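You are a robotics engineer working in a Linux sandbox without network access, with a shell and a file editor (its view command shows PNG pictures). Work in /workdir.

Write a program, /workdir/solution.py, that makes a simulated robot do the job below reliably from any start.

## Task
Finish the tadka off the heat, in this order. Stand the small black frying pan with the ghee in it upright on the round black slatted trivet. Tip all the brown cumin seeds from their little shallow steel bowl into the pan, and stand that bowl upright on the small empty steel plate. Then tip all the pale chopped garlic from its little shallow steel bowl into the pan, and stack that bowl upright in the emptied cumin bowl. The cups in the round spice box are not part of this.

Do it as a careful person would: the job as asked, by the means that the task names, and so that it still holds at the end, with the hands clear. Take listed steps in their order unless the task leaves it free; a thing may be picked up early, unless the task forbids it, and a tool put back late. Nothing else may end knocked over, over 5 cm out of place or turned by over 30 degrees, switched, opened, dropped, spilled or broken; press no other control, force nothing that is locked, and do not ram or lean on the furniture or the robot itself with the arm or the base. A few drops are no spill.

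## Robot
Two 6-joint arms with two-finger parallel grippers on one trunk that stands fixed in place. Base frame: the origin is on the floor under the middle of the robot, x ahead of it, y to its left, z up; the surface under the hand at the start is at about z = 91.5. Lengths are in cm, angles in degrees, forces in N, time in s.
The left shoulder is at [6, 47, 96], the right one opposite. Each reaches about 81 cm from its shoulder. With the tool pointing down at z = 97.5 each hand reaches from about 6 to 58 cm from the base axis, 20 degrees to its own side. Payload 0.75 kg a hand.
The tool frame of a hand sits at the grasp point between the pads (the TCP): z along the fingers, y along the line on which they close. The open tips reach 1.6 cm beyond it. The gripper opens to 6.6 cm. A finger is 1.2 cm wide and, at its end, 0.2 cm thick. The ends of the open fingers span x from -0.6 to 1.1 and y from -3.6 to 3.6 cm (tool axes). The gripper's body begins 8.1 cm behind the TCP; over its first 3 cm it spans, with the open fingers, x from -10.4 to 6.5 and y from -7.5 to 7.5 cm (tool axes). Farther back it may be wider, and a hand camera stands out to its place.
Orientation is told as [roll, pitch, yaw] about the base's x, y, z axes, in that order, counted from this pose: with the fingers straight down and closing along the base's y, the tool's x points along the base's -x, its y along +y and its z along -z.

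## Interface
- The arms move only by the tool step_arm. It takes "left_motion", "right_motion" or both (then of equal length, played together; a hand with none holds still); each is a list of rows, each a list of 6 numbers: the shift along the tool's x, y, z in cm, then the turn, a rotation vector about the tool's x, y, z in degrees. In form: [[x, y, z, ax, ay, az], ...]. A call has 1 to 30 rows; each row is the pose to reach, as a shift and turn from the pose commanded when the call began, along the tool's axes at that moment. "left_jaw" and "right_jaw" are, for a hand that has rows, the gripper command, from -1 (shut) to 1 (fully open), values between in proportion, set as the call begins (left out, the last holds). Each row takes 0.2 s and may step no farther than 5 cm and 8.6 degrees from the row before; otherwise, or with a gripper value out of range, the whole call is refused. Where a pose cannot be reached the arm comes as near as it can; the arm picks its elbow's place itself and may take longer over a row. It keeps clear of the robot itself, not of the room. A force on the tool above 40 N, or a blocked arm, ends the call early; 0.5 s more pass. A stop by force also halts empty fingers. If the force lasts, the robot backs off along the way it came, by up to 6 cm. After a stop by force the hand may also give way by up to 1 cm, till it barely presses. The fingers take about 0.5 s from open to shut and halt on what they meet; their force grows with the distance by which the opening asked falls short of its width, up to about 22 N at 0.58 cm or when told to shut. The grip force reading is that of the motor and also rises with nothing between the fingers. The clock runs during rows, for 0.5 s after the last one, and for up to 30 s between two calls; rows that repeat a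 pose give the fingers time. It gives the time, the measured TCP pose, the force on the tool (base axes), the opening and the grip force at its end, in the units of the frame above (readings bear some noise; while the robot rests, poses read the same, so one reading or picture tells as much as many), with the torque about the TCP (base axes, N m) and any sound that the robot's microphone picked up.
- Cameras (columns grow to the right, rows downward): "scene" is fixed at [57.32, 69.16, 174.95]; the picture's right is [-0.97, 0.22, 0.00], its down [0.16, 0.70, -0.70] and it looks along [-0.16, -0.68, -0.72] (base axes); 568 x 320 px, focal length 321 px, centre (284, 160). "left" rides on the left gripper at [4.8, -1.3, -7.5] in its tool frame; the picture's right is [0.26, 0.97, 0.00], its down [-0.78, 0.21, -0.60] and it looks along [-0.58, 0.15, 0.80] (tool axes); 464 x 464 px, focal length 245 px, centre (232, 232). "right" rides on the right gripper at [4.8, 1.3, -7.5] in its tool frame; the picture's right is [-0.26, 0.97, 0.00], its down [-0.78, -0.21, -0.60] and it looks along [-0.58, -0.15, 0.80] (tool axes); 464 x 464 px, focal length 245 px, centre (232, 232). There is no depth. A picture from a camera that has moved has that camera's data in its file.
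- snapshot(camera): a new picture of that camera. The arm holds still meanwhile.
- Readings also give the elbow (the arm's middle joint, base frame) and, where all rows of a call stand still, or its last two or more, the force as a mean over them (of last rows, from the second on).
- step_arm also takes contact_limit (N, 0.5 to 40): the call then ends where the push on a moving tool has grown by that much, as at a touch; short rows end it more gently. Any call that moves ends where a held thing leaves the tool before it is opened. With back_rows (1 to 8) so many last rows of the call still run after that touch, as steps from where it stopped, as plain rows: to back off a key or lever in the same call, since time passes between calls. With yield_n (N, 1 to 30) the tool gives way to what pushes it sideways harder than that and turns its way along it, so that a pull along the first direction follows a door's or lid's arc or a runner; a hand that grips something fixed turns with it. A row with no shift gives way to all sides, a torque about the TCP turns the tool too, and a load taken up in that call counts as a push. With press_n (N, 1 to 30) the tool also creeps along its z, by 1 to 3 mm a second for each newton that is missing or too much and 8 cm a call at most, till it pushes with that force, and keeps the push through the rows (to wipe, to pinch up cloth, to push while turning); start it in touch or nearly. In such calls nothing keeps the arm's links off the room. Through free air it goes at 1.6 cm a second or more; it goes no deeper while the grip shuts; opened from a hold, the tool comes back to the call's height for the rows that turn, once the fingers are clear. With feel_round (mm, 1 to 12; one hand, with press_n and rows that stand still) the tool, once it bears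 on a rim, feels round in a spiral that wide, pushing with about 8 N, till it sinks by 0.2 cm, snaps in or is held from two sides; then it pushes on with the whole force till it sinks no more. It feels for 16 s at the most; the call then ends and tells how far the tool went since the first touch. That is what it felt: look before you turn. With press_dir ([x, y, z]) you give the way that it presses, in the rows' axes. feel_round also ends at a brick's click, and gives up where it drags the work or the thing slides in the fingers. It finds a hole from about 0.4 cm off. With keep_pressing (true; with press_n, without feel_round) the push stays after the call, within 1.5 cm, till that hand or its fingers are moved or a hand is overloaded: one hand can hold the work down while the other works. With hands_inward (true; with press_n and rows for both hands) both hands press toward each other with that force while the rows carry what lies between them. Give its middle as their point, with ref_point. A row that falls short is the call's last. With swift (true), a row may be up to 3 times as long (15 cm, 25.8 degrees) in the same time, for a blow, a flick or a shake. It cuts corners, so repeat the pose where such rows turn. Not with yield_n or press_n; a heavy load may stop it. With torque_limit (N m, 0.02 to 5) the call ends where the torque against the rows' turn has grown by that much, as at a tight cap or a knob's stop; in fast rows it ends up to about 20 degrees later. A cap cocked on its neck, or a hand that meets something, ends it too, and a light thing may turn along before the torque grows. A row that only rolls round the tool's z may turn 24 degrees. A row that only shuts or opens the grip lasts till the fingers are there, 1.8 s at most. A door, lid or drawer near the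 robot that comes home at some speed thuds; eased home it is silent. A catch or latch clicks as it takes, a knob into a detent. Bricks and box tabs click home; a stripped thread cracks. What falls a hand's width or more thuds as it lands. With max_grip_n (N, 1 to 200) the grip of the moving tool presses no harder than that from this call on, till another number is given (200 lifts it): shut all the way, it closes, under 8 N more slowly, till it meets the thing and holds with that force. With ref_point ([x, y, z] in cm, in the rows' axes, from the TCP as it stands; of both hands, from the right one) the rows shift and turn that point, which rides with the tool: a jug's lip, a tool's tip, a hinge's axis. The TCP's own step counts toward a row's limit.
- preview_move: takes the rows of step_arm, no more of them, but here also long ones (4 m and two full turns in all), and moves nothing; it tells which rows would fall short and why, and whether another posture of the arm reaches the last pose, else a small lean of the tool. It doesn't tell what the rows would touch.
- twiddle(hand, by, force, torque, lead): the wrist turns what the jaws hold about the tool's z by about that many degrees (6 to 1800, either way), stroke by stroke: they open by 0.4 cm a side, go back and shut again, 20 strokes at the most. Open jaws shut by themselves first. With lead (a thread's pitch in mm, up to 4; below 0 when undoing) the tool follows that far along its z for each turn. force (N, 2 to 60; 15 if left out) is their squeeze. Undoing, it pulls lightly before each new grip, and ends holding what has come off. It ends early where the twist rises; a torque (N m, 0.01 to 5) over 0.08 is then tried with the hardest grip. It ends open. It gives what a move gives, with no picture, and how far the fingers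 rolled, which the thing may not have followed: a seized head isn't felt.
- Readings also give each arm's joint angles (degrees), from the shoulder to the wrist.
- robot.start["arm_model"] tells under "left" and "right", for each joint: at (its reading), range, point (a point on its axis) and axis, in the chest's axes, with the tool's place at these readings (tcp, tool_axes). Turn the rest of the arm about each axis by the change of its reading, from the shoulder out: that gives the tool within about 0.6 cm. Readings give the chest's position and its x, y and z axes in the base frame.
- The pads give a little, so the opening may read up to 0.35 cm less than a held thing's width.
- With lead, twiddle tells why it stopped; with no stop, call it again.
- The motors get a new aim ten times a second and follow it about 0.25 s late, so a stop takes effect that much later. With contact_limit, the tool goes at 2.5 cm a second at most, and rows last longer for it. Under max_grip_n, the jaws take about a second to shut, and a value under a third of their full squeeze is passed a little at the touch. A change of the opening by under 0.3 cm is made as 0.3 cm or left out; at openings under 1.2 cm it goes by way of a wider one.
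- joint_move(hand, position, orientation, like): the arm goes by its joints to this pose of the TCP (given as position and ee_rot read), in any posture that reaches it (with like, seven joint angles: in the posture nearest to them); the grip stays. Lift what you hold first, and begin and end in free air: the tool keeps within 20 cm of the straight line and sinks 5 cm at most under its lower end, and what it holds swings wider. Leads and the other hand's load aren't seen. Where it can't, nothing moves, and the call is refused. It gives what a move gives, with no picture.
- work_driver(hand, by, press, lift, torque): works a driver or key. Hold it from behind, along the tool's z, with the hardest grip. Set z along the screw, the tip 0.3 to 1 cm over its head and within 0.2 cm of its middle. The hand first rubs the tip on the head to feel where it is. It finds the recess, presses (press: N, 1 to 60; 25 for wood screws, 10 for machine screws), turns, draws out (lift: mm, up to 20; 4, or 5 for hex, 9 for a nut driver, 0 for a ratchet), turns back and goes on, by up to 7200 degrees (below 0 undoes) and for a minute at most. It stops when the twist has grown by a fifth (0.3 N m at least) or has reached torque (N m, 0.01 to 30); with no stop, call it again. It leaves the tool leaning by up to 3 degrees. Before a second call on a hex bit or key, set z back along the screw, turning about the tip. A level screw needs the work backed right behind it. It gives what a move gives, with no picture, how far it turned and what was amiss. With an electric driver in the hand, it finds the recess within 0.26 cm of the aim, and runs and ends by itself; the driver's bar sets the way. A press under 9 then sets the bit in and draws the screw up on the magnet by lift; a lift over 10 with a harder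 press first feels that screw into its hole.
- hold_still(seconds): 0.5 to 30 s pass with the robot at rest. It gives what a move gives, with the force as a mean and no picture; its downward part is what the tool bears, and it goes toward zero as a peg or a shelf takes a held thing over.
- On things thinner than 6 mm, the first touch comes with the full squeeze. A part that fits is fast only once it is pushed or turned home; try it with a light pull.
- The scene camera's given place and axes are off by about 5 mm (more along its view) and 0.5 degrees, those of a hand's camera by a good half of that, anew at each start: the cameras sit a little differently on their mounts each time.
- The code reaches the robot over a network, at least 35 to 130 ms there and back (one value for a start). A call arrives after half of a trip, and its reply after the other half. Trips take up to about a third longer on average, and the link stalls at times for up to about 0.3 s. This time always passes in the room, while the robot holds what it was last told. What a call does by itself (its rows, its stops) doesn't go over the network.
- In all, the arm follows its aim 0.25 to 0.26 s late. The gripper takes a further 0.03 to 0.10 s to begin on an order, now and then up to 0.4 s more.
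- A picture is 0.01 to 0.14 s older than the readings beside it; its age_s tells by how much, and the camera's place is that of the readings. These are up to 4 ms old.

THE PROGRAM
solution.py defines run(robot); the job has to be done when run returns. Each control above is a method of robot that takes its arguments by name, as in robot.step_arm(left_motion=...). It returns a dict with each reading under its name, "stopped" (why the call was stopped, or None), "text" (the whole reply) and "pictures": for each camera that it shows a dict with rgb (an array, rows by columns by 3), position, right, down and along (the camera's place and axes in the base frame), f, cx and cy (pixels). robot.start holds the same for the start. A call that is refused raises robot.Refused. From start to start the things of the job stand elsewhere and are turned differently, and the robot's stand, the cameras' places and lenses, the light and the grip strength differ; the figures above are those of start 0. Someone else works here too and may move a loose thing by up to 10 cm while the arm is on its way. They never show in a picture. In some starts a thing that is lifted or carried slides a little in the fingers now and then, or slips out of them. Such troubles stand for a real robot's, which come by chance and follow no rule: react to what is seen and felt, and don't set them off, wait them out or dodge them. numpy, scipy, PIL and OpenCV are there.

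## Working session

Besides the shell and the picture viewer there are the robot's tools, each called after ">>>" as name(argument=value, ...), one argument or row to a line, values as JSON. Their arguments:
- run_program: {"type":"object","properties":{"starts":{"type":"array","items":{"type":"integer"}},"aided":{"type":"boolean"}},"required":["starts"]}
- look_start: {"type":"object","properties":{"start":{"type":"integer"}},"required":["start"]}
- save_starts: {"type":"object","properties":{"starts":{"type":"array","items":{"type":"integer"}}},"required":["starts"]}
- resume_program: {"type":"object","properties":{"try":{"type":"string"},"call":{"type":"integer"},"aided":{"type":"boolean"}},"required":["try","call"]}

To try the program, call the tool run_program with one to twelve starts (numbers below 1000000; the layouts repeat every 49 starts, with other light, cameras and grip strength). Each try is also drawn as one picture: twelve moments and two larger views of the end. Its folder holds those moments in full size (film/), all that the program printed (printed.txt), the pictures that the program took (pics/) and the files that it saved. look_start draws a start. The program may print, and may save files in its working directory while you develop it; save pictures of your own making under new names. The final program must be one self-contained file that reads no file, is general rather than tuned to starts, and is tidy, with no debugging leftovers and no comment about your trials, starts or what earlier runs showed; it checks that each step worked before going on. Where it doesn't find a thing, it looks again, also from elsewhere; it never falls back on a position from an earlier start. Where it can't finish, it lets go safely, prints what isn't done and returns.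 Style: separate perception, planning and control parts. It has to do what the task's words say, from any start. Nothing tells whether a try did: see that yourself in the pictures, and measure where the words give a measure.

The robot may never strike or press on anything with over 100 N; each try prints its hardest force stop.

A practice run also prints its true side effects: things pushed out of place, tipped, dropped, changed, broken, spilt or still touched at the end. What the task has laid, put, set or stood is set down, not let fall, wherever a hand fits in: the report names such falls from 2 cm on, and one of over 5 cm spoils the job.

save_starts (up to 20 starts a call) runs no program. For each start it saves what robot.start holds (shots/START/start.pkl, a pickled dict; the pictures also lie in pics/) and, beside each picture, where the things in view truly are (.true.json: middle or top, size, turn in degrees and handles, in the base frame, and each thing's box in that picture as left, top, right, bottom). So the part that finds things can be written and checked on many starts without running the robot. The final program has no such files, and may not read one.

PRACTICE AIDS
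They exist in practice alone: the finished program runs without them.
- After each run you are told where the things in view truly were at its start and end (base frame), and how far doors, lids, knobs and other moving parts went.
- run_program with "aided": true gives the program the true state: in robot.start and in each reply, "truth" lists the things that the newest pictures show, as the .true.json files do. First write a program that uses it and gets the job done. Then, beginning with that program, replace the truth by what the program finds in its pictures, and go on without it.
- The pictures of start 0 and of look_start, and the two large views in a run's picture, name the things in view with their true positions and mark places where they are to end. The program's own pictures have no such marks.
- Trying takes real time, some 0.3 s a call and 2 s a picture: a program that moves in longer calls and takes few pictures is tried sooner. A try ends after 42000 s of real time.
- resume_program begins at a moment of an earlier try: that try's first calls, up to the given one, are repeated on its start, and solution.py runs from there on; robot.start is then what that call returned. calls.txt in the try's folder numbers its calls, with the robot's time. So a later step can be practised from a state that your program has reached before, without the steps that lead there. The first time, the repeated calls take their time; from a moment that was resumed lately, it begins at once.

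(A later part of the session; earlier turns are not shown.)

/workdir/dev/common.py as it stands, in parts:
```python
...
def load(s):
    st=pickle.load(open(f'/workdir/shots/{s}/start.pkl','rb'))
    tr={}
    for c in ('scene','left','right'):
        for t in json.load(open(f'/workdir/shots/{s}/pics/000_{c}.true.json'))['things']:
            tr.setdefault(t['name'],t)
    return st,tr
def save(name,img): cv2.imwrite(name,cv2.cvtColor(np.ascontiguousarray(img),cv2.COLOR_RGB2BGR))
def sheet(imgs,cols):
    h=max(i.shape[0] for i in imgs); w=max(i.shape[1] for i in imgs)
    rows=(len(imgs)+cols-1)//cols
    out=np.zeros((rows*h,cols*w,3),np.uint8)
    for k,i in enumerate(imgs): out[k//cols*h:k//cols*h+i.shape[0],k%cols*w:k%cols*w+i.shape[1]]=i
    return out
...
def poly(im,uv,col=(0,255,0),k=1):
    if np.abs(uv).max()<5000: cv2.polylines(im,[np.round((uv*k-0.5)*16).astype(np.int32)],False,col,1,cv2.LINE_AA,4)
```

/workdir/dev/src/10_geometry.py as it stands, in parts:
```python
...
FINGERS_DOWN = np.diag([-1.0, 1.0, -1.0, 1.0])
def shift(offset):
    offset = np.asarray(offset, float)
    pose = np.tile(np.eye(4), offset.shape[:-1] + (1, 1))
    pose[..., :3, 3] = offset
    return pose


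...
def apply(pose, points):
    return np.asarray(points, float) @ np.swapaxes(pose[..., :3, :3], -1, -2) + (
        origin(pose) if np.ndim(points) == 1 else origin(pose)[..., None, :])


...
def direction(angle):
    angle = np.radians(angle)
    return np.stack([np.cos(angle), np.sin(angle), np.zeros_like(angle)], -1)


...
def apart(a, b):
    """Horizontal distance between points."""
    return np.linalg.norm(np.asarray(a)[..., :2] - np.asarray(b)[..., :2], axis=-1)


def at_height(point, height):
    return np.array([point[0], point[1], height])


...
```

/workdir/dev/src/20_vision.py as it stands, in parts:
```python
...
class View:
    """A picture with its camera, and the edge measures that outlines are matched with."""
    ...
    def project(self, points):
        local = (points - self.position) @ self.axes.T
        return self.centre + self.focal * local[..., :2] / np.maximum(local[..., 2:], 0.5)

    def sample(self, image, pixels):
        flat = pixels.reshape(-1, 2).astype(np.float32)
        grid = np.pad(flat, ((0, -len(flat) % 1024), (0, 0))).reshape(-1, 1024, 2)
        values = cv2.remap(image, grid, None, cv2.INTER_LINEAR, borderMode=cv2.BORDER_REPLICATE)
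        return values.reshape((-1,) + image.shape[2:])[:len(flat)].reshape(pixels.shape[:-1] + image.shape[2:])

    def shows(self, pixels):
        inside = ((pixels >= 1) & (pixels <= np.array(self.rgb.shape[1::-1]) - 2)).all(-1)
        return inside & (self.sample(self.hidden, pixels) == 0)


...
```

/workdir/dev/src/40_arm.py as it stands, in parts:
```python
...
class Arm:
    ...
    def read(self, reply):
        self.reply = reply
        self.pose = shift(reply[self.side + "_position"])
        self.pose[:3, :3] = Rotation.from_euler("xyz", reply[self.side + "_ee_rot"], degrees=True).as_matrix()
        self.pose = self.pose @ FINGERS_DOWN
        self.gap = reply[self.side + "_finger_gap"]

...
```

```bash
cd /workdir/dev; cat common.py show.py hook0.py t1.py reach.py fing.py
```

```text
import pickle, json, numpy as np, cv2, glob, os
def load(s):
    st=pickle.load(open(f'/workdir/shots/{s}/start.pkl','rb'))
    tr={}
    for c in ('scene','left','right'):
        for t in json.load(open(f'/workdir/shots/{s}/pics/000_{c}.true.json'))['things']:
            tr.setdefault(t['name'],t)
    return st,tr
def save(name,img): cv2.imwrite(name,cv2.cvtColor(np.ascontiguousarray(img),cv2.COLOR_RGB2BGR))
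def sheet(imgs,cols):
    h=max(i.shape[0] for i in imgs); w=max(i.shape[1] for i in imgs)
    rows=(len(imgs)+cols-1)//cols
    out=np.zeros((rows*h,cols*w,3),np.uint8)
    for k,i in enumerate(imgs): out[k//cols*h:k//cols*h+i.shape[0],k%cols*w:k%cols*w+i.shape[1]]=i
    return out
def proj(p,X):
    d=np.asarray(X,float)-p['position']; z=d@p['along']
    return np.stack([p['cx']+p['f']*(d@p['right'])/z,p['cy']+p['f']*(d@p['down'])/z],-1)
def circ(c,r,n=48):
    a=np.linspace(0,2*np.pi,n); return np.asarray(c,float)+np.stack([r*np.cos(a),r*np.sin(a),0*a],-1)
def poly(im,uv,col=(0,255,0),k=1):
    if np.abs(uv).max()<5000: cv2.polylines(im,[np.round((uv*k-0.5)*16).astype(np.int32)],False,col,1,cv2.LINE_AA,4)
from common import *
import sys
d=sorted(glob.glob('../runs/*'))[-1] if sys.argv[1]=='-' else glob.glob('../runs/'+sys.argv[1]+'*')[0]
L=pickle.load(open(d+'/log.pkl','rb')); idx=eval(sys.argv[2]); k=float(sys.argv[4]) if len(sys.argv)>4 else 0.7
ims=[]
for i in idx:
    if i>=len(L): break
    im=cv2.resize(list(L[i]['pictures'].values())[0]['rgb'],None,fx=k,fy=k,interpolation=cv2.INTER_AREA)[:,:int(464*k)].copy(); cv2.putText(im,f"{i} {L[i].get('tag','')}",(3,15),0,.5,(255,0,0),1); ims.append(im)
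print(len(L)); save('a.png',sheet(ims,int(sys.argv[3])))

import pickle
LOG=[]; OUT=open('dev.txt','w')
np.set_printoptions(precision=2,suppress=True,linewidth=200)
def say(*a): print(*a,file=OUT,flush=True)
_follow=Arm.follow
def follow(s,path,**k):
    r=_follow(s,path,**k); o=s.reply
    say(' ',s.side[0],o['time_s'],origin(path[-1]).round(1),'err',origin(s.pose)-origin(path[-1]),rotation_vector(s.pose@inv(path[-1])).round(1),'sl %.1f'%s.kin.slack(path),'f',o[s.side+'_force'],'gap',s.gap,[l for l in o['text'].split('\n') if not l.startswith(('left_','right_','chest','time')) and 'allow a turn' not in l] or '')
    return r
Arm.follow=follow
def snap(a,c=None,tag=''):
    o=a.robot.snapshot(camera=c or a.side); o['T']=a.pose; o['gap']=a.gap; o['tag']=tag; o['side']=a.side; LOG.append(o); return o
def truth(o): return {t['name']:t for t in o.get('truth',[])}
def show(tag,o,*names):
    for k,t in truth(o).items():
        if any(n in k for n in names): say('>>',tag,k,t['centre'],t['yaw'],'tilt',t['tilt'],t['foot_top_z'],{a:b for a,b in t.items() if a not in('size','box','name','centre','yaw','tilt','foot_top_z','handles')} or '')
def dump(): pickle.dump(LOG,open('log.pkl','wb'))
def transit(a,goal):
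    q0,q1=a.kin.inverse(a.pose),a.kin.inverse(goal); s=np.linspace(0,1,int(np.abs(q1-q0).max()/4)+6)[1:,None]
    a.follow(a.kin.forward(q0+(q1-q0)*s+np.sin(s*np.pi)*[0,6,0,0,0,0]))
def grip(tau,s,flip,d=1.3):
    x=d*np.tan(np.radians(tau+20))/2*(tau>0)
    return shift([0,s*3.05,0])@turn(X,-s*9.)@shift([x,0,-d])@turn(Y,-float(tau))@FINGERS_DOWN@turn(Z,180.*flip)@shift([-.25,0,-1.6])
def run(robot):
    L=Arm(robot,'left'); R=Arm(robot,'right'); T=truth(robot.start)
    p=T['small frying pan']; c=at_height(np.array(p['centre'])-6.65*direction(p['yaw']),96.5)
    def hg(r,lean,tau,dep): return shift([-r,0,0])@turn(X,float(lean))@turn(Y,-float(tau))@FINGERS_DOWN@turn(Z,180.)@shift([-.25,0,dep-1.6])
    y0,y1=p['yaw'],116.
    a=stand(c,y0+180)@hg(11.5,22,35,2.2)
    transit(L,a@rise(-8)); snap(L,tag='hover'); L.settle(a@rise(-4)); snap(L); L.jaws(5); L.settle(a,step=0.8); snap(L)
    L.follow(np.array([stand(c,y0+(y1-y0)*k+180)@shift([0,2.2*min(1,k*4),0])@hg(11.5,22*(1-k),35,2.2) for k in np.linspace(0,1,15)[1:]]))
    o=snap(L); show('swung',o,'frying')
    p=truth(o)['small frying pan']; c=at_height(np.array(p['centre'])-6.65*direction(p['yaw']),96.5)
    G=hg(10.3,0,35,3.0); g=stand(c,p['yaw']+180)@G
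    L.settle(g,step=.7); snap(L); L.jaws(0); show('shut',snap(L),'frying')
    L.move(rise(3.2)@g,step=.5); show('up',snap(L),'frying')
    t=at_height(T['trivet']['centre'],96.7)
    L.follow(np.array([stand(c+(t-c)*k+3.2*Z,p['yaw']+180+(35-p['yaw'])*k)@G for k in np.linspace(0,1,28)[1:]])); show('over',snap(L),'frying')
    e=stand(t,215.)@G
    L.settle(rise(1.5)@e,step=.5); show('low',snap(L),'frying')
    L.move(rise(-1.5)@e,step=.25,contact_limit=5); show('touch',snap(L),'frying')
    L.jaws(4.5); show('open',snap(L),'frying'); L.move(L.pose@rise(-7)); snap(L); transit(L,L.kin.home)
    pan=t
    b=at_height(T['cumin bowl']['centre'],93.7); k=R.kin
    G=grip(35,1,1); g=stand(b,heading(b-k.shoulder)+25)@G
    transit(R,rise(8)@g); snap(R,tag='hover'); R.jaws(2.6); R.settle(rise(3)@g); snap(R); R.settle(g,step=.6); snap(R); R.jaws(0); show('shut',snap(R),'cumin')
    R.move(rise(7)@g,step=.7); show('up',snap(R),'cumin')
    az=heading(pan-k.shoulder)+20; phi=100.; u=direction(-phi)
    def P(th): return stand(at_height(pan,np.interp(th,[0,70,125],[101,101,104.5]))-1.*direction(az-phi),az)@turn(np.cross(Z,u),float(th))@shift(-3.1*u)@G
    R.move(P(0)); 
    for th in (30,45,55,65,75,85,95,105,115,125):
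        R.move(P(th)); show(str(th),snap(R,tag=str(th)),'cumin')
    snap(R,'scene')
    R.follow(np.array([P(th) for th in range(120,-1,-5)])); snap(R); R.move(shift([-6,-10,3])@R.pose); snap(R); snap(R,'scene')
    dump()
exec(open('src/00_head.py').read()+open('src/10_geometry.py').read())
from common import load
np.set_printoptions(precision=1,suppress=True,linewidth=200)
st=load(0)[0]; K={s:Kinematics(st['arm_model'][s],np.array(st['chest position'])) for s in('left','right')}
print(K['left'].low,K['left'].high,K['left'].sign,K['right'].sign,K['left'].zero,np.abs(K['left'].forward(K['left'].inverse(K['left'].home))-K['left'].home).max())
BALLS=np.array([[0,-6,-9,2.3],[0,6,-9,2.3],[0,-3,-9,2.3],[0,3,-9,2.3],[5.3,0,-8,2.2],[-8.7,0,-12.2,3.0],[0,0,-16,3.5],[0,0,-20,3.5],[2,0,-4.5,2],[-2,0,-4.5,2]])
def grip(tau,s,flip):
    d=1.3; x=d*np.tan(np.radians(tau+20))/2*(tau>0)
    return shift([0,s*3.05,0])@turn(X,-s*9.)@shift([x,0,-d])@turn(Y,-float(tau))@FINGERS_DOWN@turn(Z,180.*flip)@shift([-.25,0,-1.6])
def need(P,pan):
    B=apply(P,BALLS[:,:3]); r=BALLS[:,3]
    h=np.maximum(apart(B,pan)-6.4,0); top=np.where(h<r+1.5,96.8+np.sqrt(np.maximum((r+1.5)**2-h*h,0)),0)
    return (np.maximum(top,94.2+r+1)-B[...,2]).max(-1)
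TH=np.linspace(0,125,9)
for s in range(0,40):
    tr=load(s)[1]; pan=np.array(tr['trivet']['centre']); out=f'{s:2d}'
    for side in ('right','left'):
      k=K[side]; rad=heading(pan-k.shoulder); out+=f' | {apart(pan,k.shoulder):.0f}'
      for flip in (0,1):
        best=(-99,)
        for tau,sd,phi in itertools.product((35,),(1,-1),(15,30,45,60,75,90,105)):
            G=grip(tau,sd,flip); az=rad+np.arange(-90,91,10.); u=direction(-sd*float(phi))
            lip=pan[None,:]*[1,1,0]+[0,0,99.5]-1.5*direction(az-sd*phi)
            P=stand(lip,az)[:,None]@turn(np.cross(Z,u),TH)[None]@shift(-3.1*u)@G
            up=np.maximum(need(P,pan),0); P=rise(up)@P
            sl=np.minimum(k.slack(P[:,3:]),k.slack(P[:,:4]-shift(4*direction(rad))+np.eye(4))); sc=np.minimum(sl,2)*3-up.max(1); i=sc.argmax()
            if sc[i]>best[0]: best=(sc[i],sd,phi,az[i]-rad,sl[i],99.5+up[i].max())
        out+=' [s%+d phi%3d az%4d sl%4.1f z%5.1f]'%best[1:]
    if s%2==0: print(out)
exec(open('src/00_head.py').read()+open('src/10_geometry.py').read()+open('src/20_vision.py').read())
from common import load,save,sheet,poly
np.set_printoptions(precision=2,suppress=True,linewidth=200)
def pose(st,s):
    T=shift(st[s+'_position']); T[:3,:3]=Rotation.from_euler('xyz',st[s+'_ee_rot'],degrees=True).as_matrix(); return T@FINGERS_DOWN
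ims=[];acc={}
for s in range(40):
    st=load(s)[0]
    for c in('left','right'):
        p=st['pictures'][c]
        if s<12: 
            im=cv2.resize((255*(p['rgb']/255)**.6).astype(np.uint8)[120:280,90:380],None,fx=1,fy=1); 
            v=View(p); T=pose(st,c)
            for sg in(1,-1):
                for P in ([[2.1,3.3,-2.4],[.65,3.3,1.6],[-.15,3.3,1.6],[-1.6,3.3,-2.4]],[[2.1,5.1,-2.4],[.65,3.5,1.6],[-.15,3.5,1.6],[-1.6,5.1,-2.4]]):
                    poly(im,v.project(apply(T,np.array(P)*[1,sg,1]))+.5-[90,120])
            ims.append(im)
    print(round(p['f']),end=' ')
save('a.png',sheet(ims,6))
```

View /workdir/start0/pics/000_scene.png

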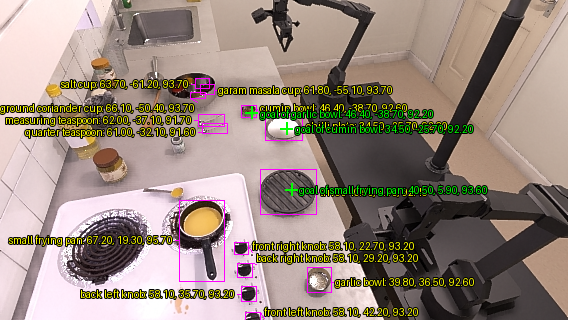

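```bash
cd /workdir/dev; python show.py 009 'range(0,30)' 6 0.55
```

```text
31
```

View /workdir/dev/a.png

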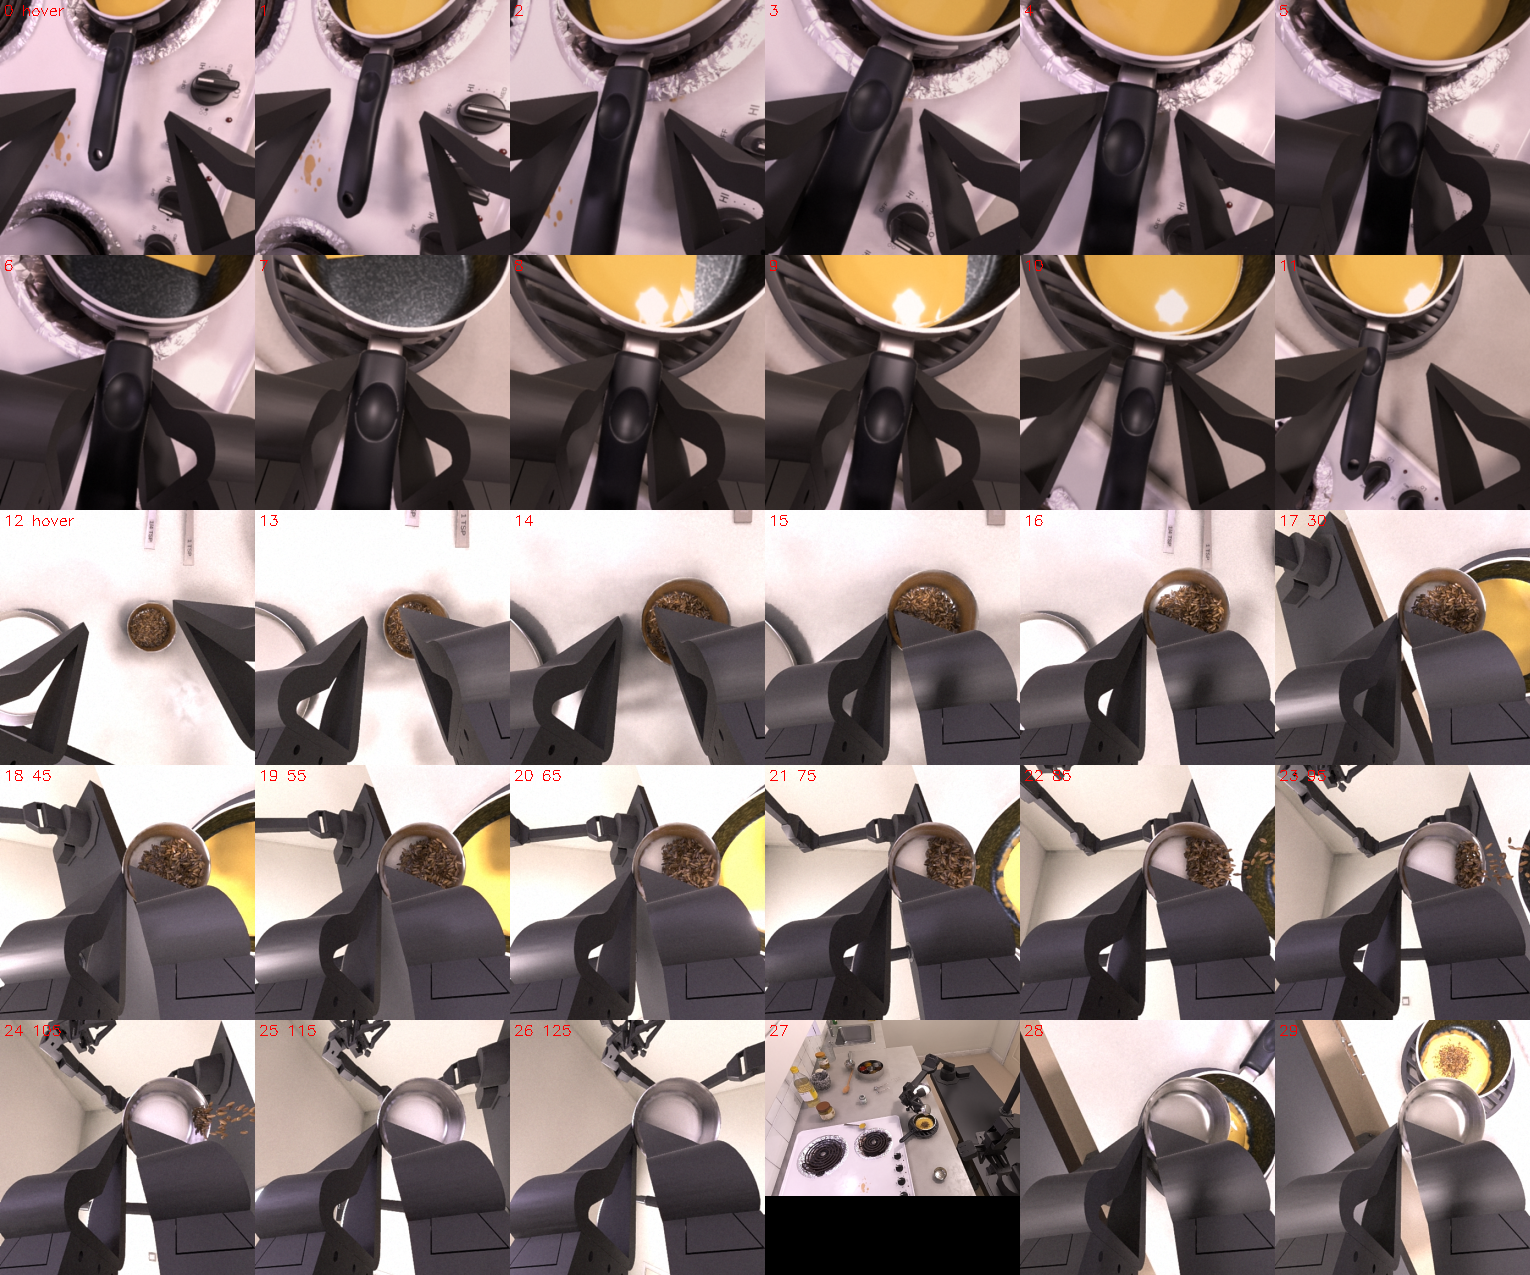

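```bash
cd /workdir/dev; cat > env.py <<'E'
import glob
for _f in sorted(glob.glob('/workdir/dev/src/*.py')): exec(compile(open(_f).read(),_f,'exec'))
from common import load,save,sheet,poly,circ
import pickle,sys,time
np.set_printoptions(precision=2,suppress=True,linewidth=200)
E
cat > lay.py <<'E'
from env import *
ims=[]
for s in range(40):
    st,tr=load(s); p=st['pictures']['scene']; v=View(p)
    pan=np.array(tr['small frying pan']['centre'])-6.65*direction(tr['small frying pan']['yaw'])
    print(s,'cam',np.round(p['position']).astype(int),round(p['f']),*[np.round(np.array(c)[:2]).astype(int) for c in (pan,tr['trivet']['centre'],tr['cumin bowl']['centre'],tr['chilli plate']['centre'],tr['garlic bowl']['centre'])])
    if s<24:
        g=np.stack(np.meshgrid(np.arange(85,15,-1/3),np.arange(60,-60,-1/3),[93.0],indexing='ij'),-1)[:,:,0]
        uv=v.project(g); im=(v.sample(v.rgb,uv)*v.shows(uv)[...,None]).astype(np.uint8); cv2.putText(im,str(s),(3,15),0,.5,(255,0,0),1); ims.append(im)
save('a.png',sheet(ims,4))
E
python lay.py
```

```text
0 cam [ 57  69 175] 321 [68 13] [40  6] [ 46 -39] [ 34 -26] [40 36]
1 cam [ 61 -54 185] 372 [63 13] [31 16] [ 43 -32] [ 35 -16] [40 36]
2 cam [ 52  81 160] 409 [68 13] [42 -2] [ 50 -23] [ 37 -22] [42 20]
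3 cam [  47 -117  230] 440 [63  8] [33 -7] [ 45 -34] [ 30 -32] [45 26]
4 cam [ 22  51 190] 333 [68 13] [42 16] [ 47 -39] [ 43 -16] [50 33]
5 cam [ 51  59 188] 352 [63  8] [34 -1] [ 42 -39] [ 31 -25] [31 29]
6 cam [ 40  53 189] 370 [63  8] [40  1] [ 46 -18] [ 29 -33] [30 23]
7 cam [ 69  64 179] 317 [68 18] [44 10] [ 44 -33] [ 39 -10] [43 30]
8 cam [ 16  48 189] 372 [68 13] [38 -2] [ 42 -36] [ 39 -22] [37 21]
9 cam [-11 -58 167] 370 [63 18] [33  9] [ 44 -20] [ 30 -13] [30 26]
10 cam [ 71  82 159] 326 [73 18] [49 18] [ 51 -32] [ 39 -13] [54 43]
11 cam [ 24  54 189] 349 [63  8] [38 -1] [ 41 -35] [ 42 -20] [30 24]
12 cam [ 55 -78 167] 349 [68 13] [44  6] [ 49 -32] [ 51 -18] [49 24]
13 cam [ 55  73 173] 363 [68 13] [44  7] [ 50 -34] [ 45 -17] [45 26]
14 cam [-32 -84 179] 440 [63 18] [31 10] [ 40 -36] [ 31 -10] [39 34]
15 cam [  49 -147  194] 440 [63 13] [34  6] [ 41 -32] [ 39 -17] [45 30]
16 cam [-11  60 165] 392 [63 18] [30 11] [ 44 -32] [44 -9] [35 30]
17 cam [ 62  84 210] 440 [68 13] [40  6] [ 46 -33] [ 43 -16] [48 31]
18 cam [  7 -47 187] 297 [63 18] [38 11] [ 37 -33] [ 30 -17] [42 32]
19 cam [ 41 -85 214] 440 [73 18] [48  8] [ 53 -27] [ 48 -11] [45 23]
20 cam [ 46 -62 188] 408 [63 28] [32 24] [ 39 -16] [42 -1] [28 42]
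21 cam [ -9  56 168] 382 [63  8] [40  4] [ 38 -36] [ 43 -20] [45 30]
22 cam [ 46 114 176] 440 [68 13] [43  6] [ 47 -33] [ 45 -18] [47 37]
23 cam [ -3 -58 179] 332 [63 18] [34 11] [ 42 -17] [ 28 -14] [41 44]
24 cam [ 10  47 187] 440 [73 18] [44  8] [ 49 -25] [ 48 -11] [53 24]
25 cam [  43 -111  179] 440 [63 18] [39 18] [ 38 -34] [ 41 -20] [34 39]
26 cam [ 41 -79 163] 321 [68 13] [39 14] [ 44 -36] [ 44 -13] [40 36]
27 cam [ 68  77 161] 382 [68 13] [38  4] [ 49 -30] [ 37 -14] [49 23]
28 cam [ 63 -76 164] 366 [68 13] [40  9] [ 37 -33] [ 36 -18] [36 35]
29 cam [ 49 -78 159] 304 [73 18] [42  3] [ 55 -35] [ 43 -20] [40 29]
30 cam [ 59  62 184] 340 [63  8] [32  2] [ 41 -39] [ 47 -22] [32 20]
31 cam [ 51  71 174] 322 [68 13] [36  6] [ 50 -38] [ 48 -19] [48 34]
32 cam [ 62 -71 171] 347 [68 13] [42  4] [ 42 -36] [ 35 -19] [47 20]
33 cam [ 46 -81 216] 440 [73 18] [48 11] [ 44 -28] [ 49 -11] [51 29]
34 cam [  38 -137  201] 440 [63 13] [29 -2] [ 46 -32] [ 30 -22] [30 18]
35 cam [ 59  75 171] 382 [68 13] [38  5] [ 50 -26] [ 37 -24] [46 24]
36 cam [ 66  52 188] 319 [68 13] [38  5] [ 49 -40] [ 37 -18] [42 38]
37 cam [-10 -56 170] 354 [63 18] [32  9] [ 36 -26] [ 33 -13] [42 38]
38 cam [ 10  58 179] 307 [63  8] [38  1] [ 35 -35] [ 47 -20] [40 21]
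39 cam [ 56  71 178] 301 [63 28] [37 18] [ 38 -22] [41 -2] [36 34]
```

View /workdir/dev/a.png

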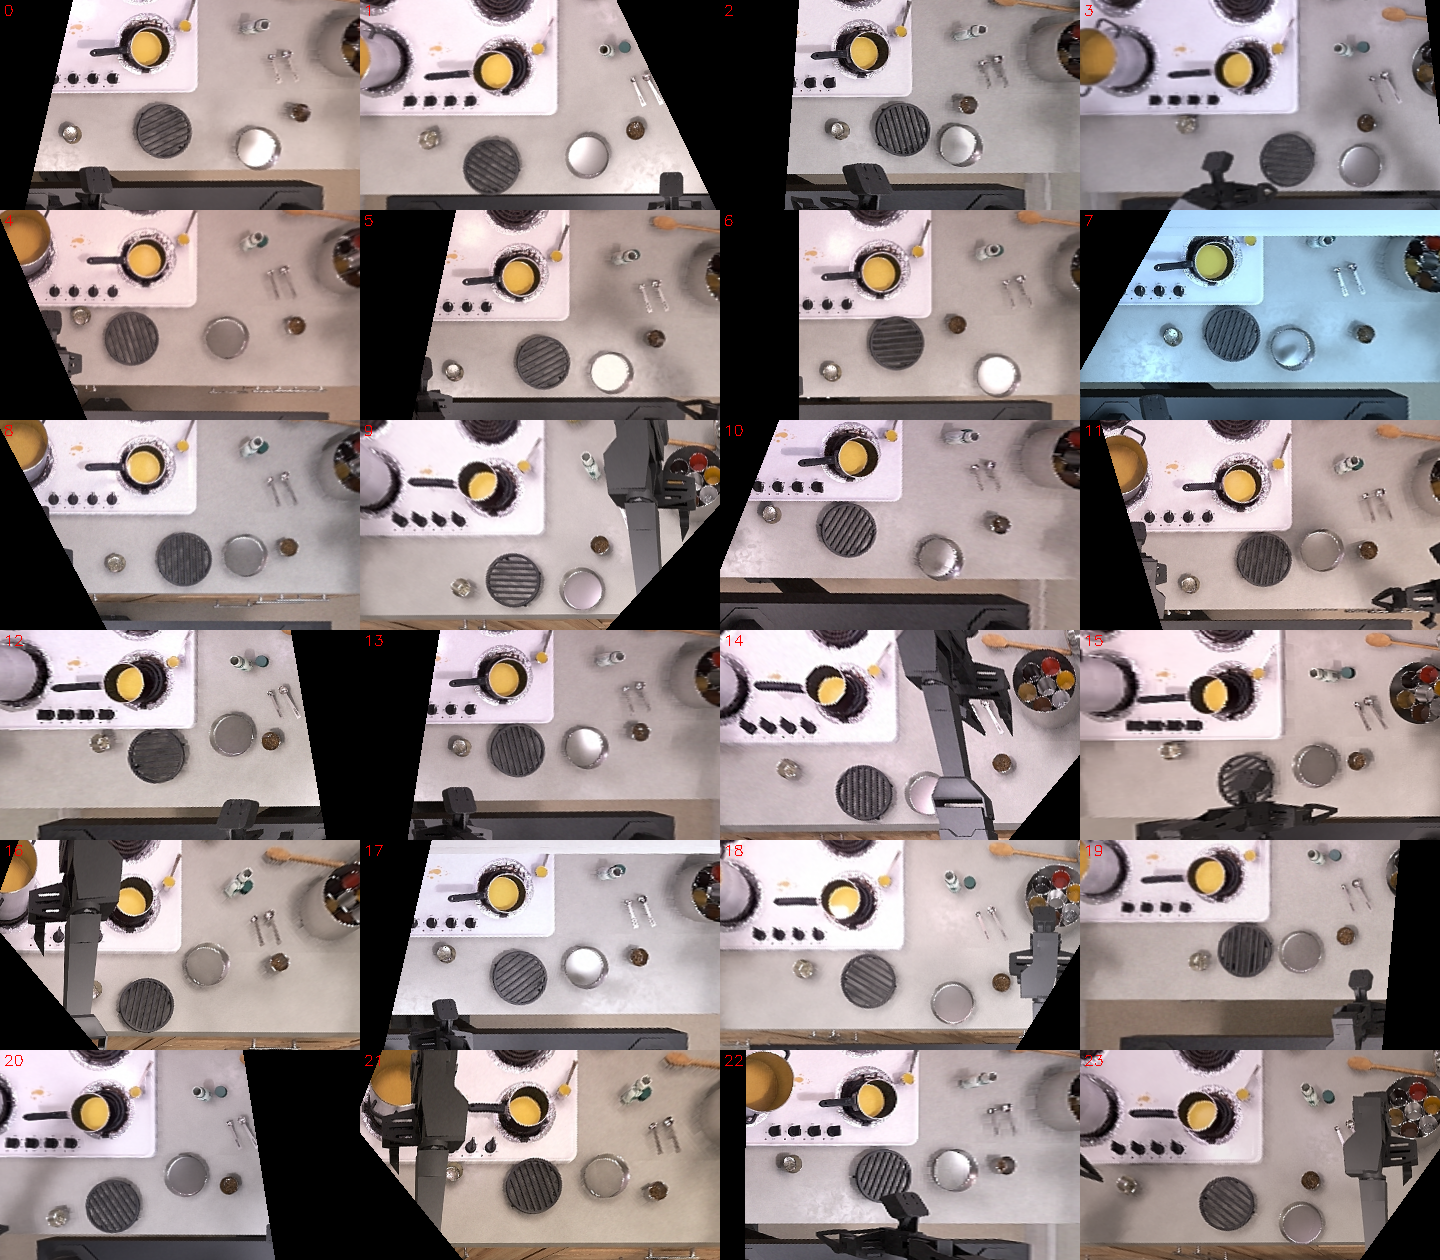

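```bash
cd /workdir/dev; cat > fing.py <<'E'
from env import *
def pose(st,s):
    T=shift(st[s+'_position']); T[:3,:3]=Rotation.from_euler('xyz',st[s+'_ee_rot'],degrees=True).as_matrix(); return T@FINGERS_DOWN
ims=[]
for c in('left','right'):
    A=np.median([load(s)[0]['pictures'][c]['rgb'] for s in range(40)],0)
    st=load(0)[0]; v=View(st['pictures'][c]); T=pose(st,c); print(apply(inv(T),v.position), v.axes@T[:3,:3])
    im=cv2.resize((255*(A/255)**.6).astype(np.uint8),None,fx=1.6,fy=1.6)
    for sg in(1,-1):
        for P in ([[2.1,3.3,-2.4],[.65,3.3,1.6],[-.15,3.3,1.6],[-1.6,3.3,-2.4]],[[2.1,5.1,-2.4],[.65,3.5,1.6],[-.15,3.5,1.6],[-1.6,5.1,-2.4]]):
            poly(im,v.project(apply(T,np.array(P)*[1,sg,1]))+.5,k=1.6)
    ims.append(im)
save('a.png',sheet(ims,2))
E
python fing.py
```

```text
[ 4.83 -1.44 -7.4 ] [[ 0.26  0.97 -0.  ]
 [-0.78  0.2  -0.6 ]
 [-0.58  0.15  0.8 ]]
[ 4.78  1.34 -7.46] [[-0.26  0.97  0.  ]
 [-0.78 -0.21 -0.6 ]
 [-0.58 -0.15  0.8 ]]
```

View /workdir/dev/a.png

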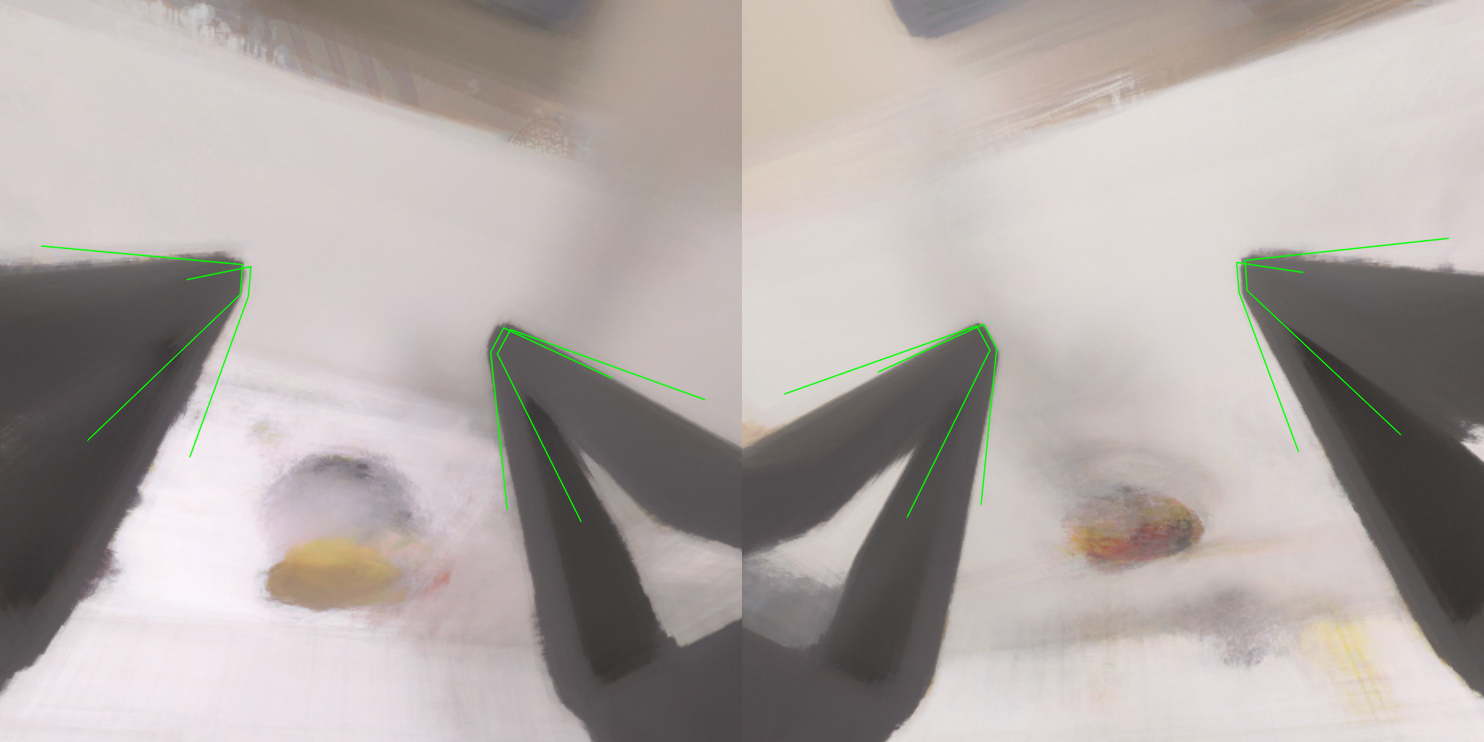

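```bash
cd /workdir/dev; cat > src/20_vision.py <<'E'
# ----------------------------------------------------------------------------
# Perception: pictures, and outlines (arrays of short strokes) matched with their edges
# ----------------------------------------------------------------------------

def blurred(image, width):
    return cv2.GaussianBlur(image, (0, 0), width)


def circle(radius, height=0.0, count=48):
    return radius * direction(np.arange(count) * 360.0 / count) + height * Z


def ring(radius, height=0.0, count=48):
    points = circle(radius, height, count)
    along = 0.05 * np.cross(Z, points) / radius
    return np.stack([points - along, points + along], 1)


def strokes(start, end, count):
    points = np.linspace(start, end, count + 1)
    return np.stack([points[:-1], points[1:]], 1)


class View:
    """A picture with its camera."""

    def __init__(self, picture, mount_error=(0.0, 0.0, 0.0)):
        self.rgb = np.asarray(picture["rgb"], np.float32)
        self.axes = np.array([picture["right"], picture["down"], picture["along"]], float)
        self.position = picture["position"] + np.asarray(mount_error) @ self.axes
        self.focal, self.centre = picture["f"], np.array([picture["cx"], picture["cy"]]) - 0.5
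        self.hidden = np.zeros(self.rgb.shape[:2], np.uint8)
        smooth = blurred(self.rgb, 0.8)
        gx, gy = (cv2.Sobel(smooth, -1, *order, scale=0.125) for order in ((1, 0), (0, 1)))
        energy = (gx * gx + gy * gy).mean(-1)
        doubled = np.stack([(gx * gx - gy * gy).mean(-1), 2 * (gx * gy).mean(-1)], -1)
        self.edges = doubled / (np.sqrt(energy * blurred(energy, 4.0)) + 6.0)[..., None]
        self.contrast = np.sqrt(energy) / (smooth.mean(-1) + 20.0)
        self.blurred_edges = {}

    def project(self, points):
        local = (points - self.position) @ self.axes.T
        return self.centre + self.focal * local[..., :2] / np.maximum(local[..., 2:], 0.5)

    def resolution(self, point):
        """Pixels per cm at that point."""
        return self.focal / max((point - self.position) @ self.axes[2], 5.0)

    def sample(self, image, pixels):
        flat = pixels.reshape(-1, 2).astype(np.float32)
        table = np.pad(flat, ((0, -len(flat) % 1024), (0, 0))).reshape(-1, 1024, 2)
        values = cv2.remap(image, table, None, cv2.INTER_LINEAR, borderMode=cv2.BORDER_REPLICATE)
        values = values.reshape((-1,) + image.shape[2:])[:len(flat)]
        return values.reshape(pixels.shape[:-1] + image.shape[2:])

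    def shows(self, pixels):
        inside = ((pixels >= 1) & (pixels <= np.array(self.rgb.shape[1::-1]) - 2)).all(-1)
        return inside & (self.sample(self.hidden, pixels) == 0)

    def match(self, outline, poses, blur=0.7):
        """How well the outline follows edges at each pose: 0 by chance, about 1 where it lies on them."""
        if blur not in self.blurred_edges:
            self.blurred_edges[blur] = blurred(self.edges, blur)
        starts, ends = (self.project(apply(poses, outline[:, end])) for end in (0, 1))
        pixels, (u, v) = (starts + ends) / 2, np.moveaxis(ends - starts, -1, 0)
        edges = self.sample(self.blurred_edges[blur], pixels)
        agreement = (edges[..., 0] * (v * v - u * u) - edges[..., 1] * 2 * u * v) / (u * u + v * v + 1e-9)
        seen = self.shows(pixels)
        return (agreement * seen).sum(-1) / np.maximum(seen.sum(-1), 0.4 * len(outline))


def grid(centre, half_widths, counts):
    axes = [np.linspace(-w, w, n) if n > 1 else [0.0] for w, n in zip(half_widths, counts)]
    return centre + np.stack(np.meshgrid(*axes, indexing="ij"), -1).reshape(-1, len(axes))


def climb(score, start, steps, blur, rounds=4):
    """Grid search round `start`, on ever finer grids and ever sharper edges."""
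    best, steps = np.asarray(start, float), np.asarray(steps, float)
    counts = np.where(steps > 0, 5, 1)
    for _ in range(rounds):
        candidates = grid(best, 2 * steps, counts)
        scores = score(candidates, max(round(blur, 1), 0.7))
        best, steps, blur = candidates[scores.argmax()], steps / 2, blur / 2
    return best, scores.max()
E
cat > fing.py <<'E'
from env import *
from scipy.optimize import minimize
def pose(st,s):
    T=shift(st[s+'_position']); T[:3,:3]=Rotation.from_euler('xyz',st[s+'_ee_rot'],degrees=True).as_matrix(); return T@FINGERS_DOWN
def model(p):
    o=np.concatenate([strokes([p[0],3.3+p[1],1.4],[p[2],3.3+p[3],-1.8],14),strokes([p[4],3.3,1.4],[p[5],3.3,-1.8],14),strokes([.55,3.3,p[6]],[0,3.3,p[6]],3)])
    return np.concatenate([o,o*[1,-1,1]])
D=[]
for s in range(40):
    st=load(s)[0]
    for c in('left','right'): D.append((View(st['pictures'][c]),pose(st,c)))
p=np.array([.8,.1,1.85,.4,-.2,-.75,1.6])
for it in range(4):
    E=[];S=[]
    for v,T in D:
        m=model(p); f=lambda e,b: v.match(m,T@shift(e),b)
        g=grid(np.zeros(3),[.7]*3,[11]*3); e,sc=climb(f,g[f(g,2.5).argmax()],[.07]*3,2.,3); E.append(e); S.append(sc)
    E=np.array(E); S=np.array(S); print(p,E[::2].mean(0),E[1::2].mean(0),E.std(0),np.percentile(S,[0,10,50]))
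    E0=E-E.mean(0)*[1,0,1]
    p=minimize(lambda p:-np.mean([v.match(model(p),(T@shift(e))[None],1.0)[0] for (v,T),e in zip(D,E0)]),p,method='Powell',options=dict(maxfev=250,xtol=.01,direc=np.eye(7)*.03)).x
ims=[]
for i in np.argsort(S)[[0,1,2,3,4,5,20,40]]:
    v,T=D[i]; im=v.rgb.astype(np.uint8).copy()
    for q in v.project(apply(T@shift(E0[i]),model(p).reshape(-1,3))).reshape(-1,2,2): poly(im,q+.5)
    ims.append(im[100:380,40:424])
save('a.png',sheet(ims,4))
E
time python fing.py
```

```text
[ 0.8   0.1   1.85  0.4  -0.2  -0.75  1.6 ] [ 0.05 -0.03  0.16] [0.06 0.04 0.08] [0.25 0.21 0.26] [1.02 1.22 1.4 ]
[ 0.88  0.28  1.81  0.7  -0.17 -0.72  1.57] [-0.01 -0.03  0.05] [ 0.01  0.04 -0.04] [0.26 0.21 0.26] [1.14 1.3  1.51]
[ 0.86  0.29  1.73  1.   -0.17 -0.72  1.55] [-0.01 -0.03  0.05] [ 0.01  0.04 -0.04] [0.26 0.21 0.26] [1.2  1.36 1.56]
[ 0.9   0.19  1.64  1.28 -0.16 -0.73  1.57] [-0.01 -0.02  0.05] [ 0.01  0.03 -0.04] [0.26 0.21 0.26] [1.23 1.41 1.57]
real	0m23.645s
user	0m20.910s
sys	0m2.365s
```

View /workdir/dev/a.png

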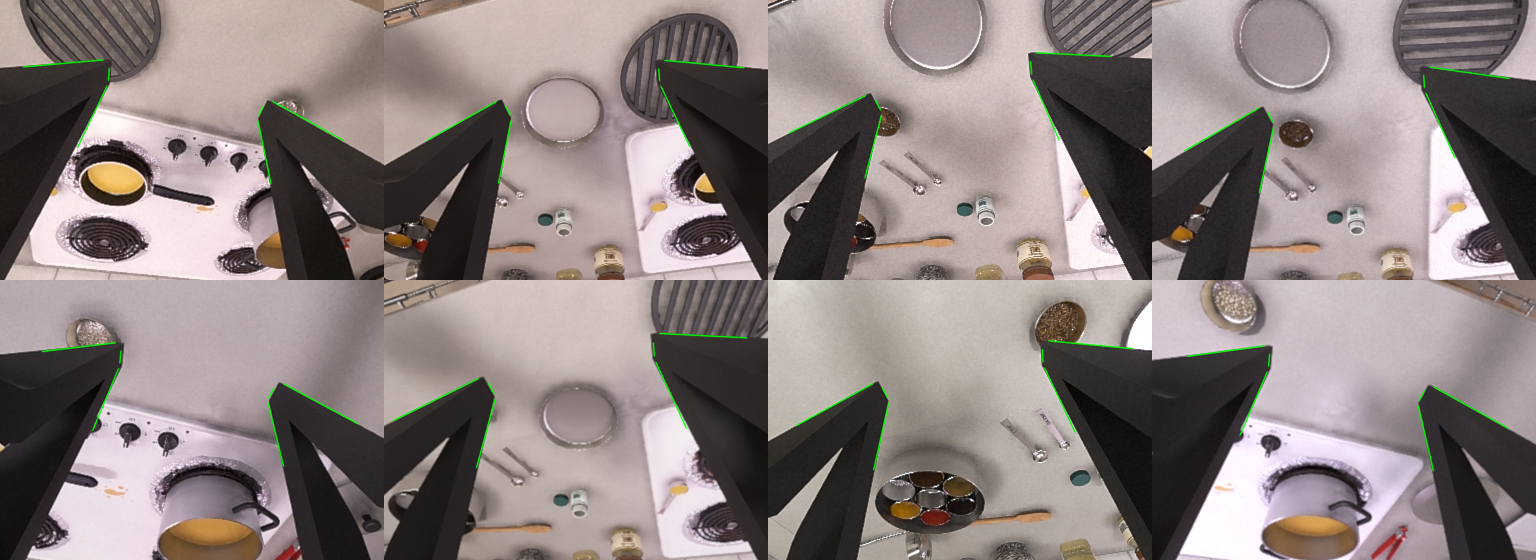

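```bash
cd /workdir/dev; cat > src/05_things.py <<'E'

# ----------------------------------------------------------------------------
# The things of the job and the gripper (cm and degrees throughout)
# ----------------------------------------------------------------------------

COUNTER = 91.5


@dataclass(frozen=True)
class Kind:
    """A round thing. Its place is the middle of its top rim."""

    name: str
    radius: float
    height: float
    top: float


PAN = Kind("pan", 6.28, 3.3, COUNTER + 4.9)
TRIVET = Kind("trivet", 9.0, 1.8, COUNTER + 1.8)
PLATE = Kind("plate", 6.95, 1.5, COUNTER + 1.5)
CUMIN = Kind("cumin bowl", 3.07, 2.2, COUNTER + 2.2)
GARLIC = Kind("garlic bowl", 3.07, 2.2, COUNTER + 2.2)

FULL_GAP = 6.6
FINGERTIP = np.array([0.33, 0.0, 1.6])  # in the tool frame
E
cat > feat.py <<'E'
from env import *
from scipy.ndimage import maximum_filter
NAMES={PAN:'small frying pan',TRIVET:'trivet',PLATE:'chilli plate',CUMIN:'cumin bowl',GARLIC:'garlic bowl'}
def tplace(tr,k):
    t=tr[NAMES[k]]; c=np.array(t['centre'])
    if k is PAN: c=c-6.65*direction(t['yaw'])
    return at_height(c,k.top)
def disc(r,h): return np.concatenate([circle(r*f,h,n) for f,n in((.3,4),(.65,8),(1,12))])
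def feats(v,k,P,cast):
    L=np.log(blurred(v.rgb,.8)+10); M=np.dstack([L.mean(-1),L[...,0]-L[...,2]-cast,v.contrast*v.resolution(P[0])])
    core=v.sample(M,v.project(P[:,None]+disc(.55*k.radius,-.6*k.height*(k is not TRIVET))))
    sur=v.sample(M,v.project(P[:,None]+circle(k.radius+1.2+.5*k.height,-k.height*.7,24)))
    c=np.median(core,1); s=np.median(sur,1)
    return np.stack([c[:,0]-s[:,0],c[:,1],c[:,2],s[:,1],s[:,2],np.percentile(sur[...,0],80,axis=1)-np.percentile(sur[...,0],25,axis=1)],-1)
if __name__=='__main__':
  TP={k:[] for k in NAMES}; FP={k:[] for k in NAMES}
  for s in range(40):
    st,tr=load(s); v=View(st['pictures']['scene'])
    for k in NAMES:
        G=grid(np.array([50,0,k.top]),[32,56,0],[81,141,1]); sc=v.match(ring(k.radius,0,32),shift(G),1.2).reshape(81,141)
        pk=np.flatnonzero((sc==maximum_filter(sc,5))&(sc>.12)); pk=pk[np.argsort(-sc.ravel()[pk])][:12]
        L=np.log(v.sample(v.rgb,v.project(G))+10); cast=np.median(L[:,0]-L[:,2])
        R=[climb(lambda c,b:v.match(ring(k.radius),shift(c),b),G[i],[.3,.3,0],1.2,3) for i in pk]
        P=np.array([r[0] for r in R]); F=np.hstack([np.array([[r[1]] for r in R]),feats(v,k,P,cast)]); d=apart(P,tplace(tr,k))
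        if d.min()<2.5: i=np.flatnonzero(d<2.5)[0]; TP[k].append(np.r_[F[i],d[i],i])
        else: print('miss',s,k.name)
        FP[k]+=[np.r_[f,p[:2],s] for f,p,dd in zip(F,P,d) if dd>3.5]
  for k in NAMES:
    print(k.name,'edge lum warm busy | swarm sbusy sspread | d rank'); print(np.percentile(TP[k],[0,10,50,90,100],axis=0))
    f=np.array(FP[k]); f=f[np.argsort(-f[:,0])]; print(f[[0,5,20,40]])
E
time python feat.py
```

```text
miss 0 plate
miss 3 garlic bowl
miss 6 plate
miss 13 plate
miss 14 pan
miss 14 garlic bowl
miss 15 plate
miss 16 garlic bowl
miss 19 pan
miss 19 trivet
miss 19 plate
miss 19 garlic bowl
miss 20 garlic bowl
miss 21 cumin bowl
miss 23 garlic bowl
miss 25 pan
miss 33 pan
miss 33 trivet
miss 33 garlic bowl
pan edge lum warm busy | swarm sbusy sspread | d rank
[[ 1.2  -0.28  0.53  0.02 -0.1   0.15  0.11  0.24  0.  ]
 [ 1.29 -0.24  0.62  0.02 -0.08  0.17  0.19  0.38  0.  ]
 [ 1.36 -0.13  0.76  0.04 -0.05  0.28  0.58  0.84  0.  ]
 [ 1.45  0.25  0.82  0.08 -0.02  0.51  1.23  1.51  0.  ]
 [ 1.47  0.6   0.84  0.13  0.04  0.61  1.43  2.24  1.  ]]
[[  1.16   0.18  -0.01   0.11   0.     0.05   0.07  42.72 -11.92  17.  ]
 [  1.07   0.02  -0.02   0.07  -0.     0.04   0.15  34.   -17.3    1.  ]
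 [  0.93  -0.12  -0.01   0.18   0.     0.09   0.09  39.43  -7.62   7.  ]
 [  0.82   0.08   0.79   0.01  -0.02   0.1    0.38  79.65  56.75  24.  ]]
trivet edge lum warm busy | swarm sbusy sspread | d rank
[[ 0.88 -1.02 -0.05  0.08 -0.02  0.04  0.03  0.05  0.  ]
 [ 1.15 -0.89 -0.03  0.11 -0.01  0.05  0.04  0.33  0.  ]
 [ 1.35 -0.8  -0.02  0.21  0.    0.06  0.08  0.86  0.  ]
 [ 1.52 -0.58 -0.01  0.49  0.01  0.09  0.24  1.98  0.  ]
 [ 1.58 -0.43  0.02  0.62  0.01  0.13  0.54  2.5   1.  ]]
[[  1.18  -0.19   0.85   0.12  -0.04   0.03   0.51  77.05  56.67  16.  ]
 [  1.04  -0.97   0.1    0.2    0.01   0.06   0.25  73.78 -50.77  19.  ]
 [  0.86  -0.15   0.8    0.06  -0.04   0.13   0.71  77.12  52.43   4.  ]
 [  0.77  -0.47   0.42   0.44   0.04   0.16   0.66  63.75 -46.25  39.  ]]
plate edge lum warm busy | swarm sbusy sspread | d rank
[[ 0.79 -0.45 -0.14  0.   -0.01  0.03  0.02  0.29  0.  ]
 [ 0.85 -0.4  -0.03  0.02 -0.    0.05  0.05  0.47  0.  ]
 [ 1.02 -0.15  0.01  0.03  0.    0.07  0.14  1.06  0.  ]
 [ 1.17  0.26  0.05  0.09  0.01  0.12  0.28  2.14  1.  ]
 [ 1.34  0.49  0.06  0.19  0.02  0.14  0.59  2.46  2.  ]]
[[  1.29  -0.15   0.8    0.06  -0.05   0.25   1.6   68.78  18.78  28.  ]
 [  1.15  -0.1    0.52   0.16  -0.03   0.35   1.38  66.73  24.88  14.  ]
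 [  0.95  -0.09   0.01   0.14  -0.     0.21   0.31  37.58 -17.97   2.  ]
 [  0.85  -0.09   0.82   0.07  -0.01   0.24   1.27  63.68  30.33  20.  ]]
cumin bowl edge lum warm busy | swarm sbusy sspread | d rank
[[ 1.07 -0.96  0.13  0.13 -0.01  0.03  0.02  0.15  0.  ]
 [ 1.15 -0.94  0.25  0.16 -0.    0.04  0.04  0.52  0.  ]
 [ 1.25 -0.85  0.41  0.24  0.01  0.05  0.07  0.97  0.  ]
 [ 1.4  -0.67  0.46  0.36  0.02  0.1   0.15  1.63  1.  ]
 [ 1.59 -0.59  0.49  0.71  0.02  0.13  0.3   2.35  1.  ]]
[[  1.3   -0.19   0.06   0.33  -0.01   0.03   0.11  40.4   36.3    0.  ]
 [  1.2   -0.2    0.09   0.18  -0.02   0.03   0.11  42.87  29.3    7.  ]
 [  0.97  -0.56   0.02   0.28   0.01   0.27   0.61  78.53 -45.45  29.  ]
 [  0.83  -0.84  -0.07   0.03  -0.05   0.04   1.1   48.25  41.38  11.  ]]
garlic bowl edge lum warm busy | swarm sbusy sspread | d rank
[[ 0.58 -0.38  0.02  0.13 -0.03  0.03  0.03  0.07  0.  ]
 [ 0.73 -0.34  0.04  0.15 -0.01  0.03  0.04  0.4   0.2 ]
 [ 0.97 -0.26  0.08  0.26  0.    0.05  0.09  0.72  1.  ]
 [ 1.24 -0.15  0.12  0.33  0.01  0.1   0.17  1.73  3.  ]
 [ 1.3  -0.09  0.14  0.49  0.02  0.19  0.66  2.33  6.  ]]
[[  1.59  -0.88   0.48   0.16  -0.01   0.05   0.06  37.43 -33.82  18.  ]
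 [  1.38  -0.9    0.44   0.26   0.     0.05   0.06  40.33 -34.18  14.  ]
 [  1.24  -0.93   0.46   0.17   0.01   0.05   0.06  35.6  -26.32  37.  ]
 [  1.07  -0.59   0.13   0.71   0.02   0.13   0.07  50.3  -32.15  10.  ]]
real	0m13.935s
user	0m12.665s
sys	0m1.910s
```

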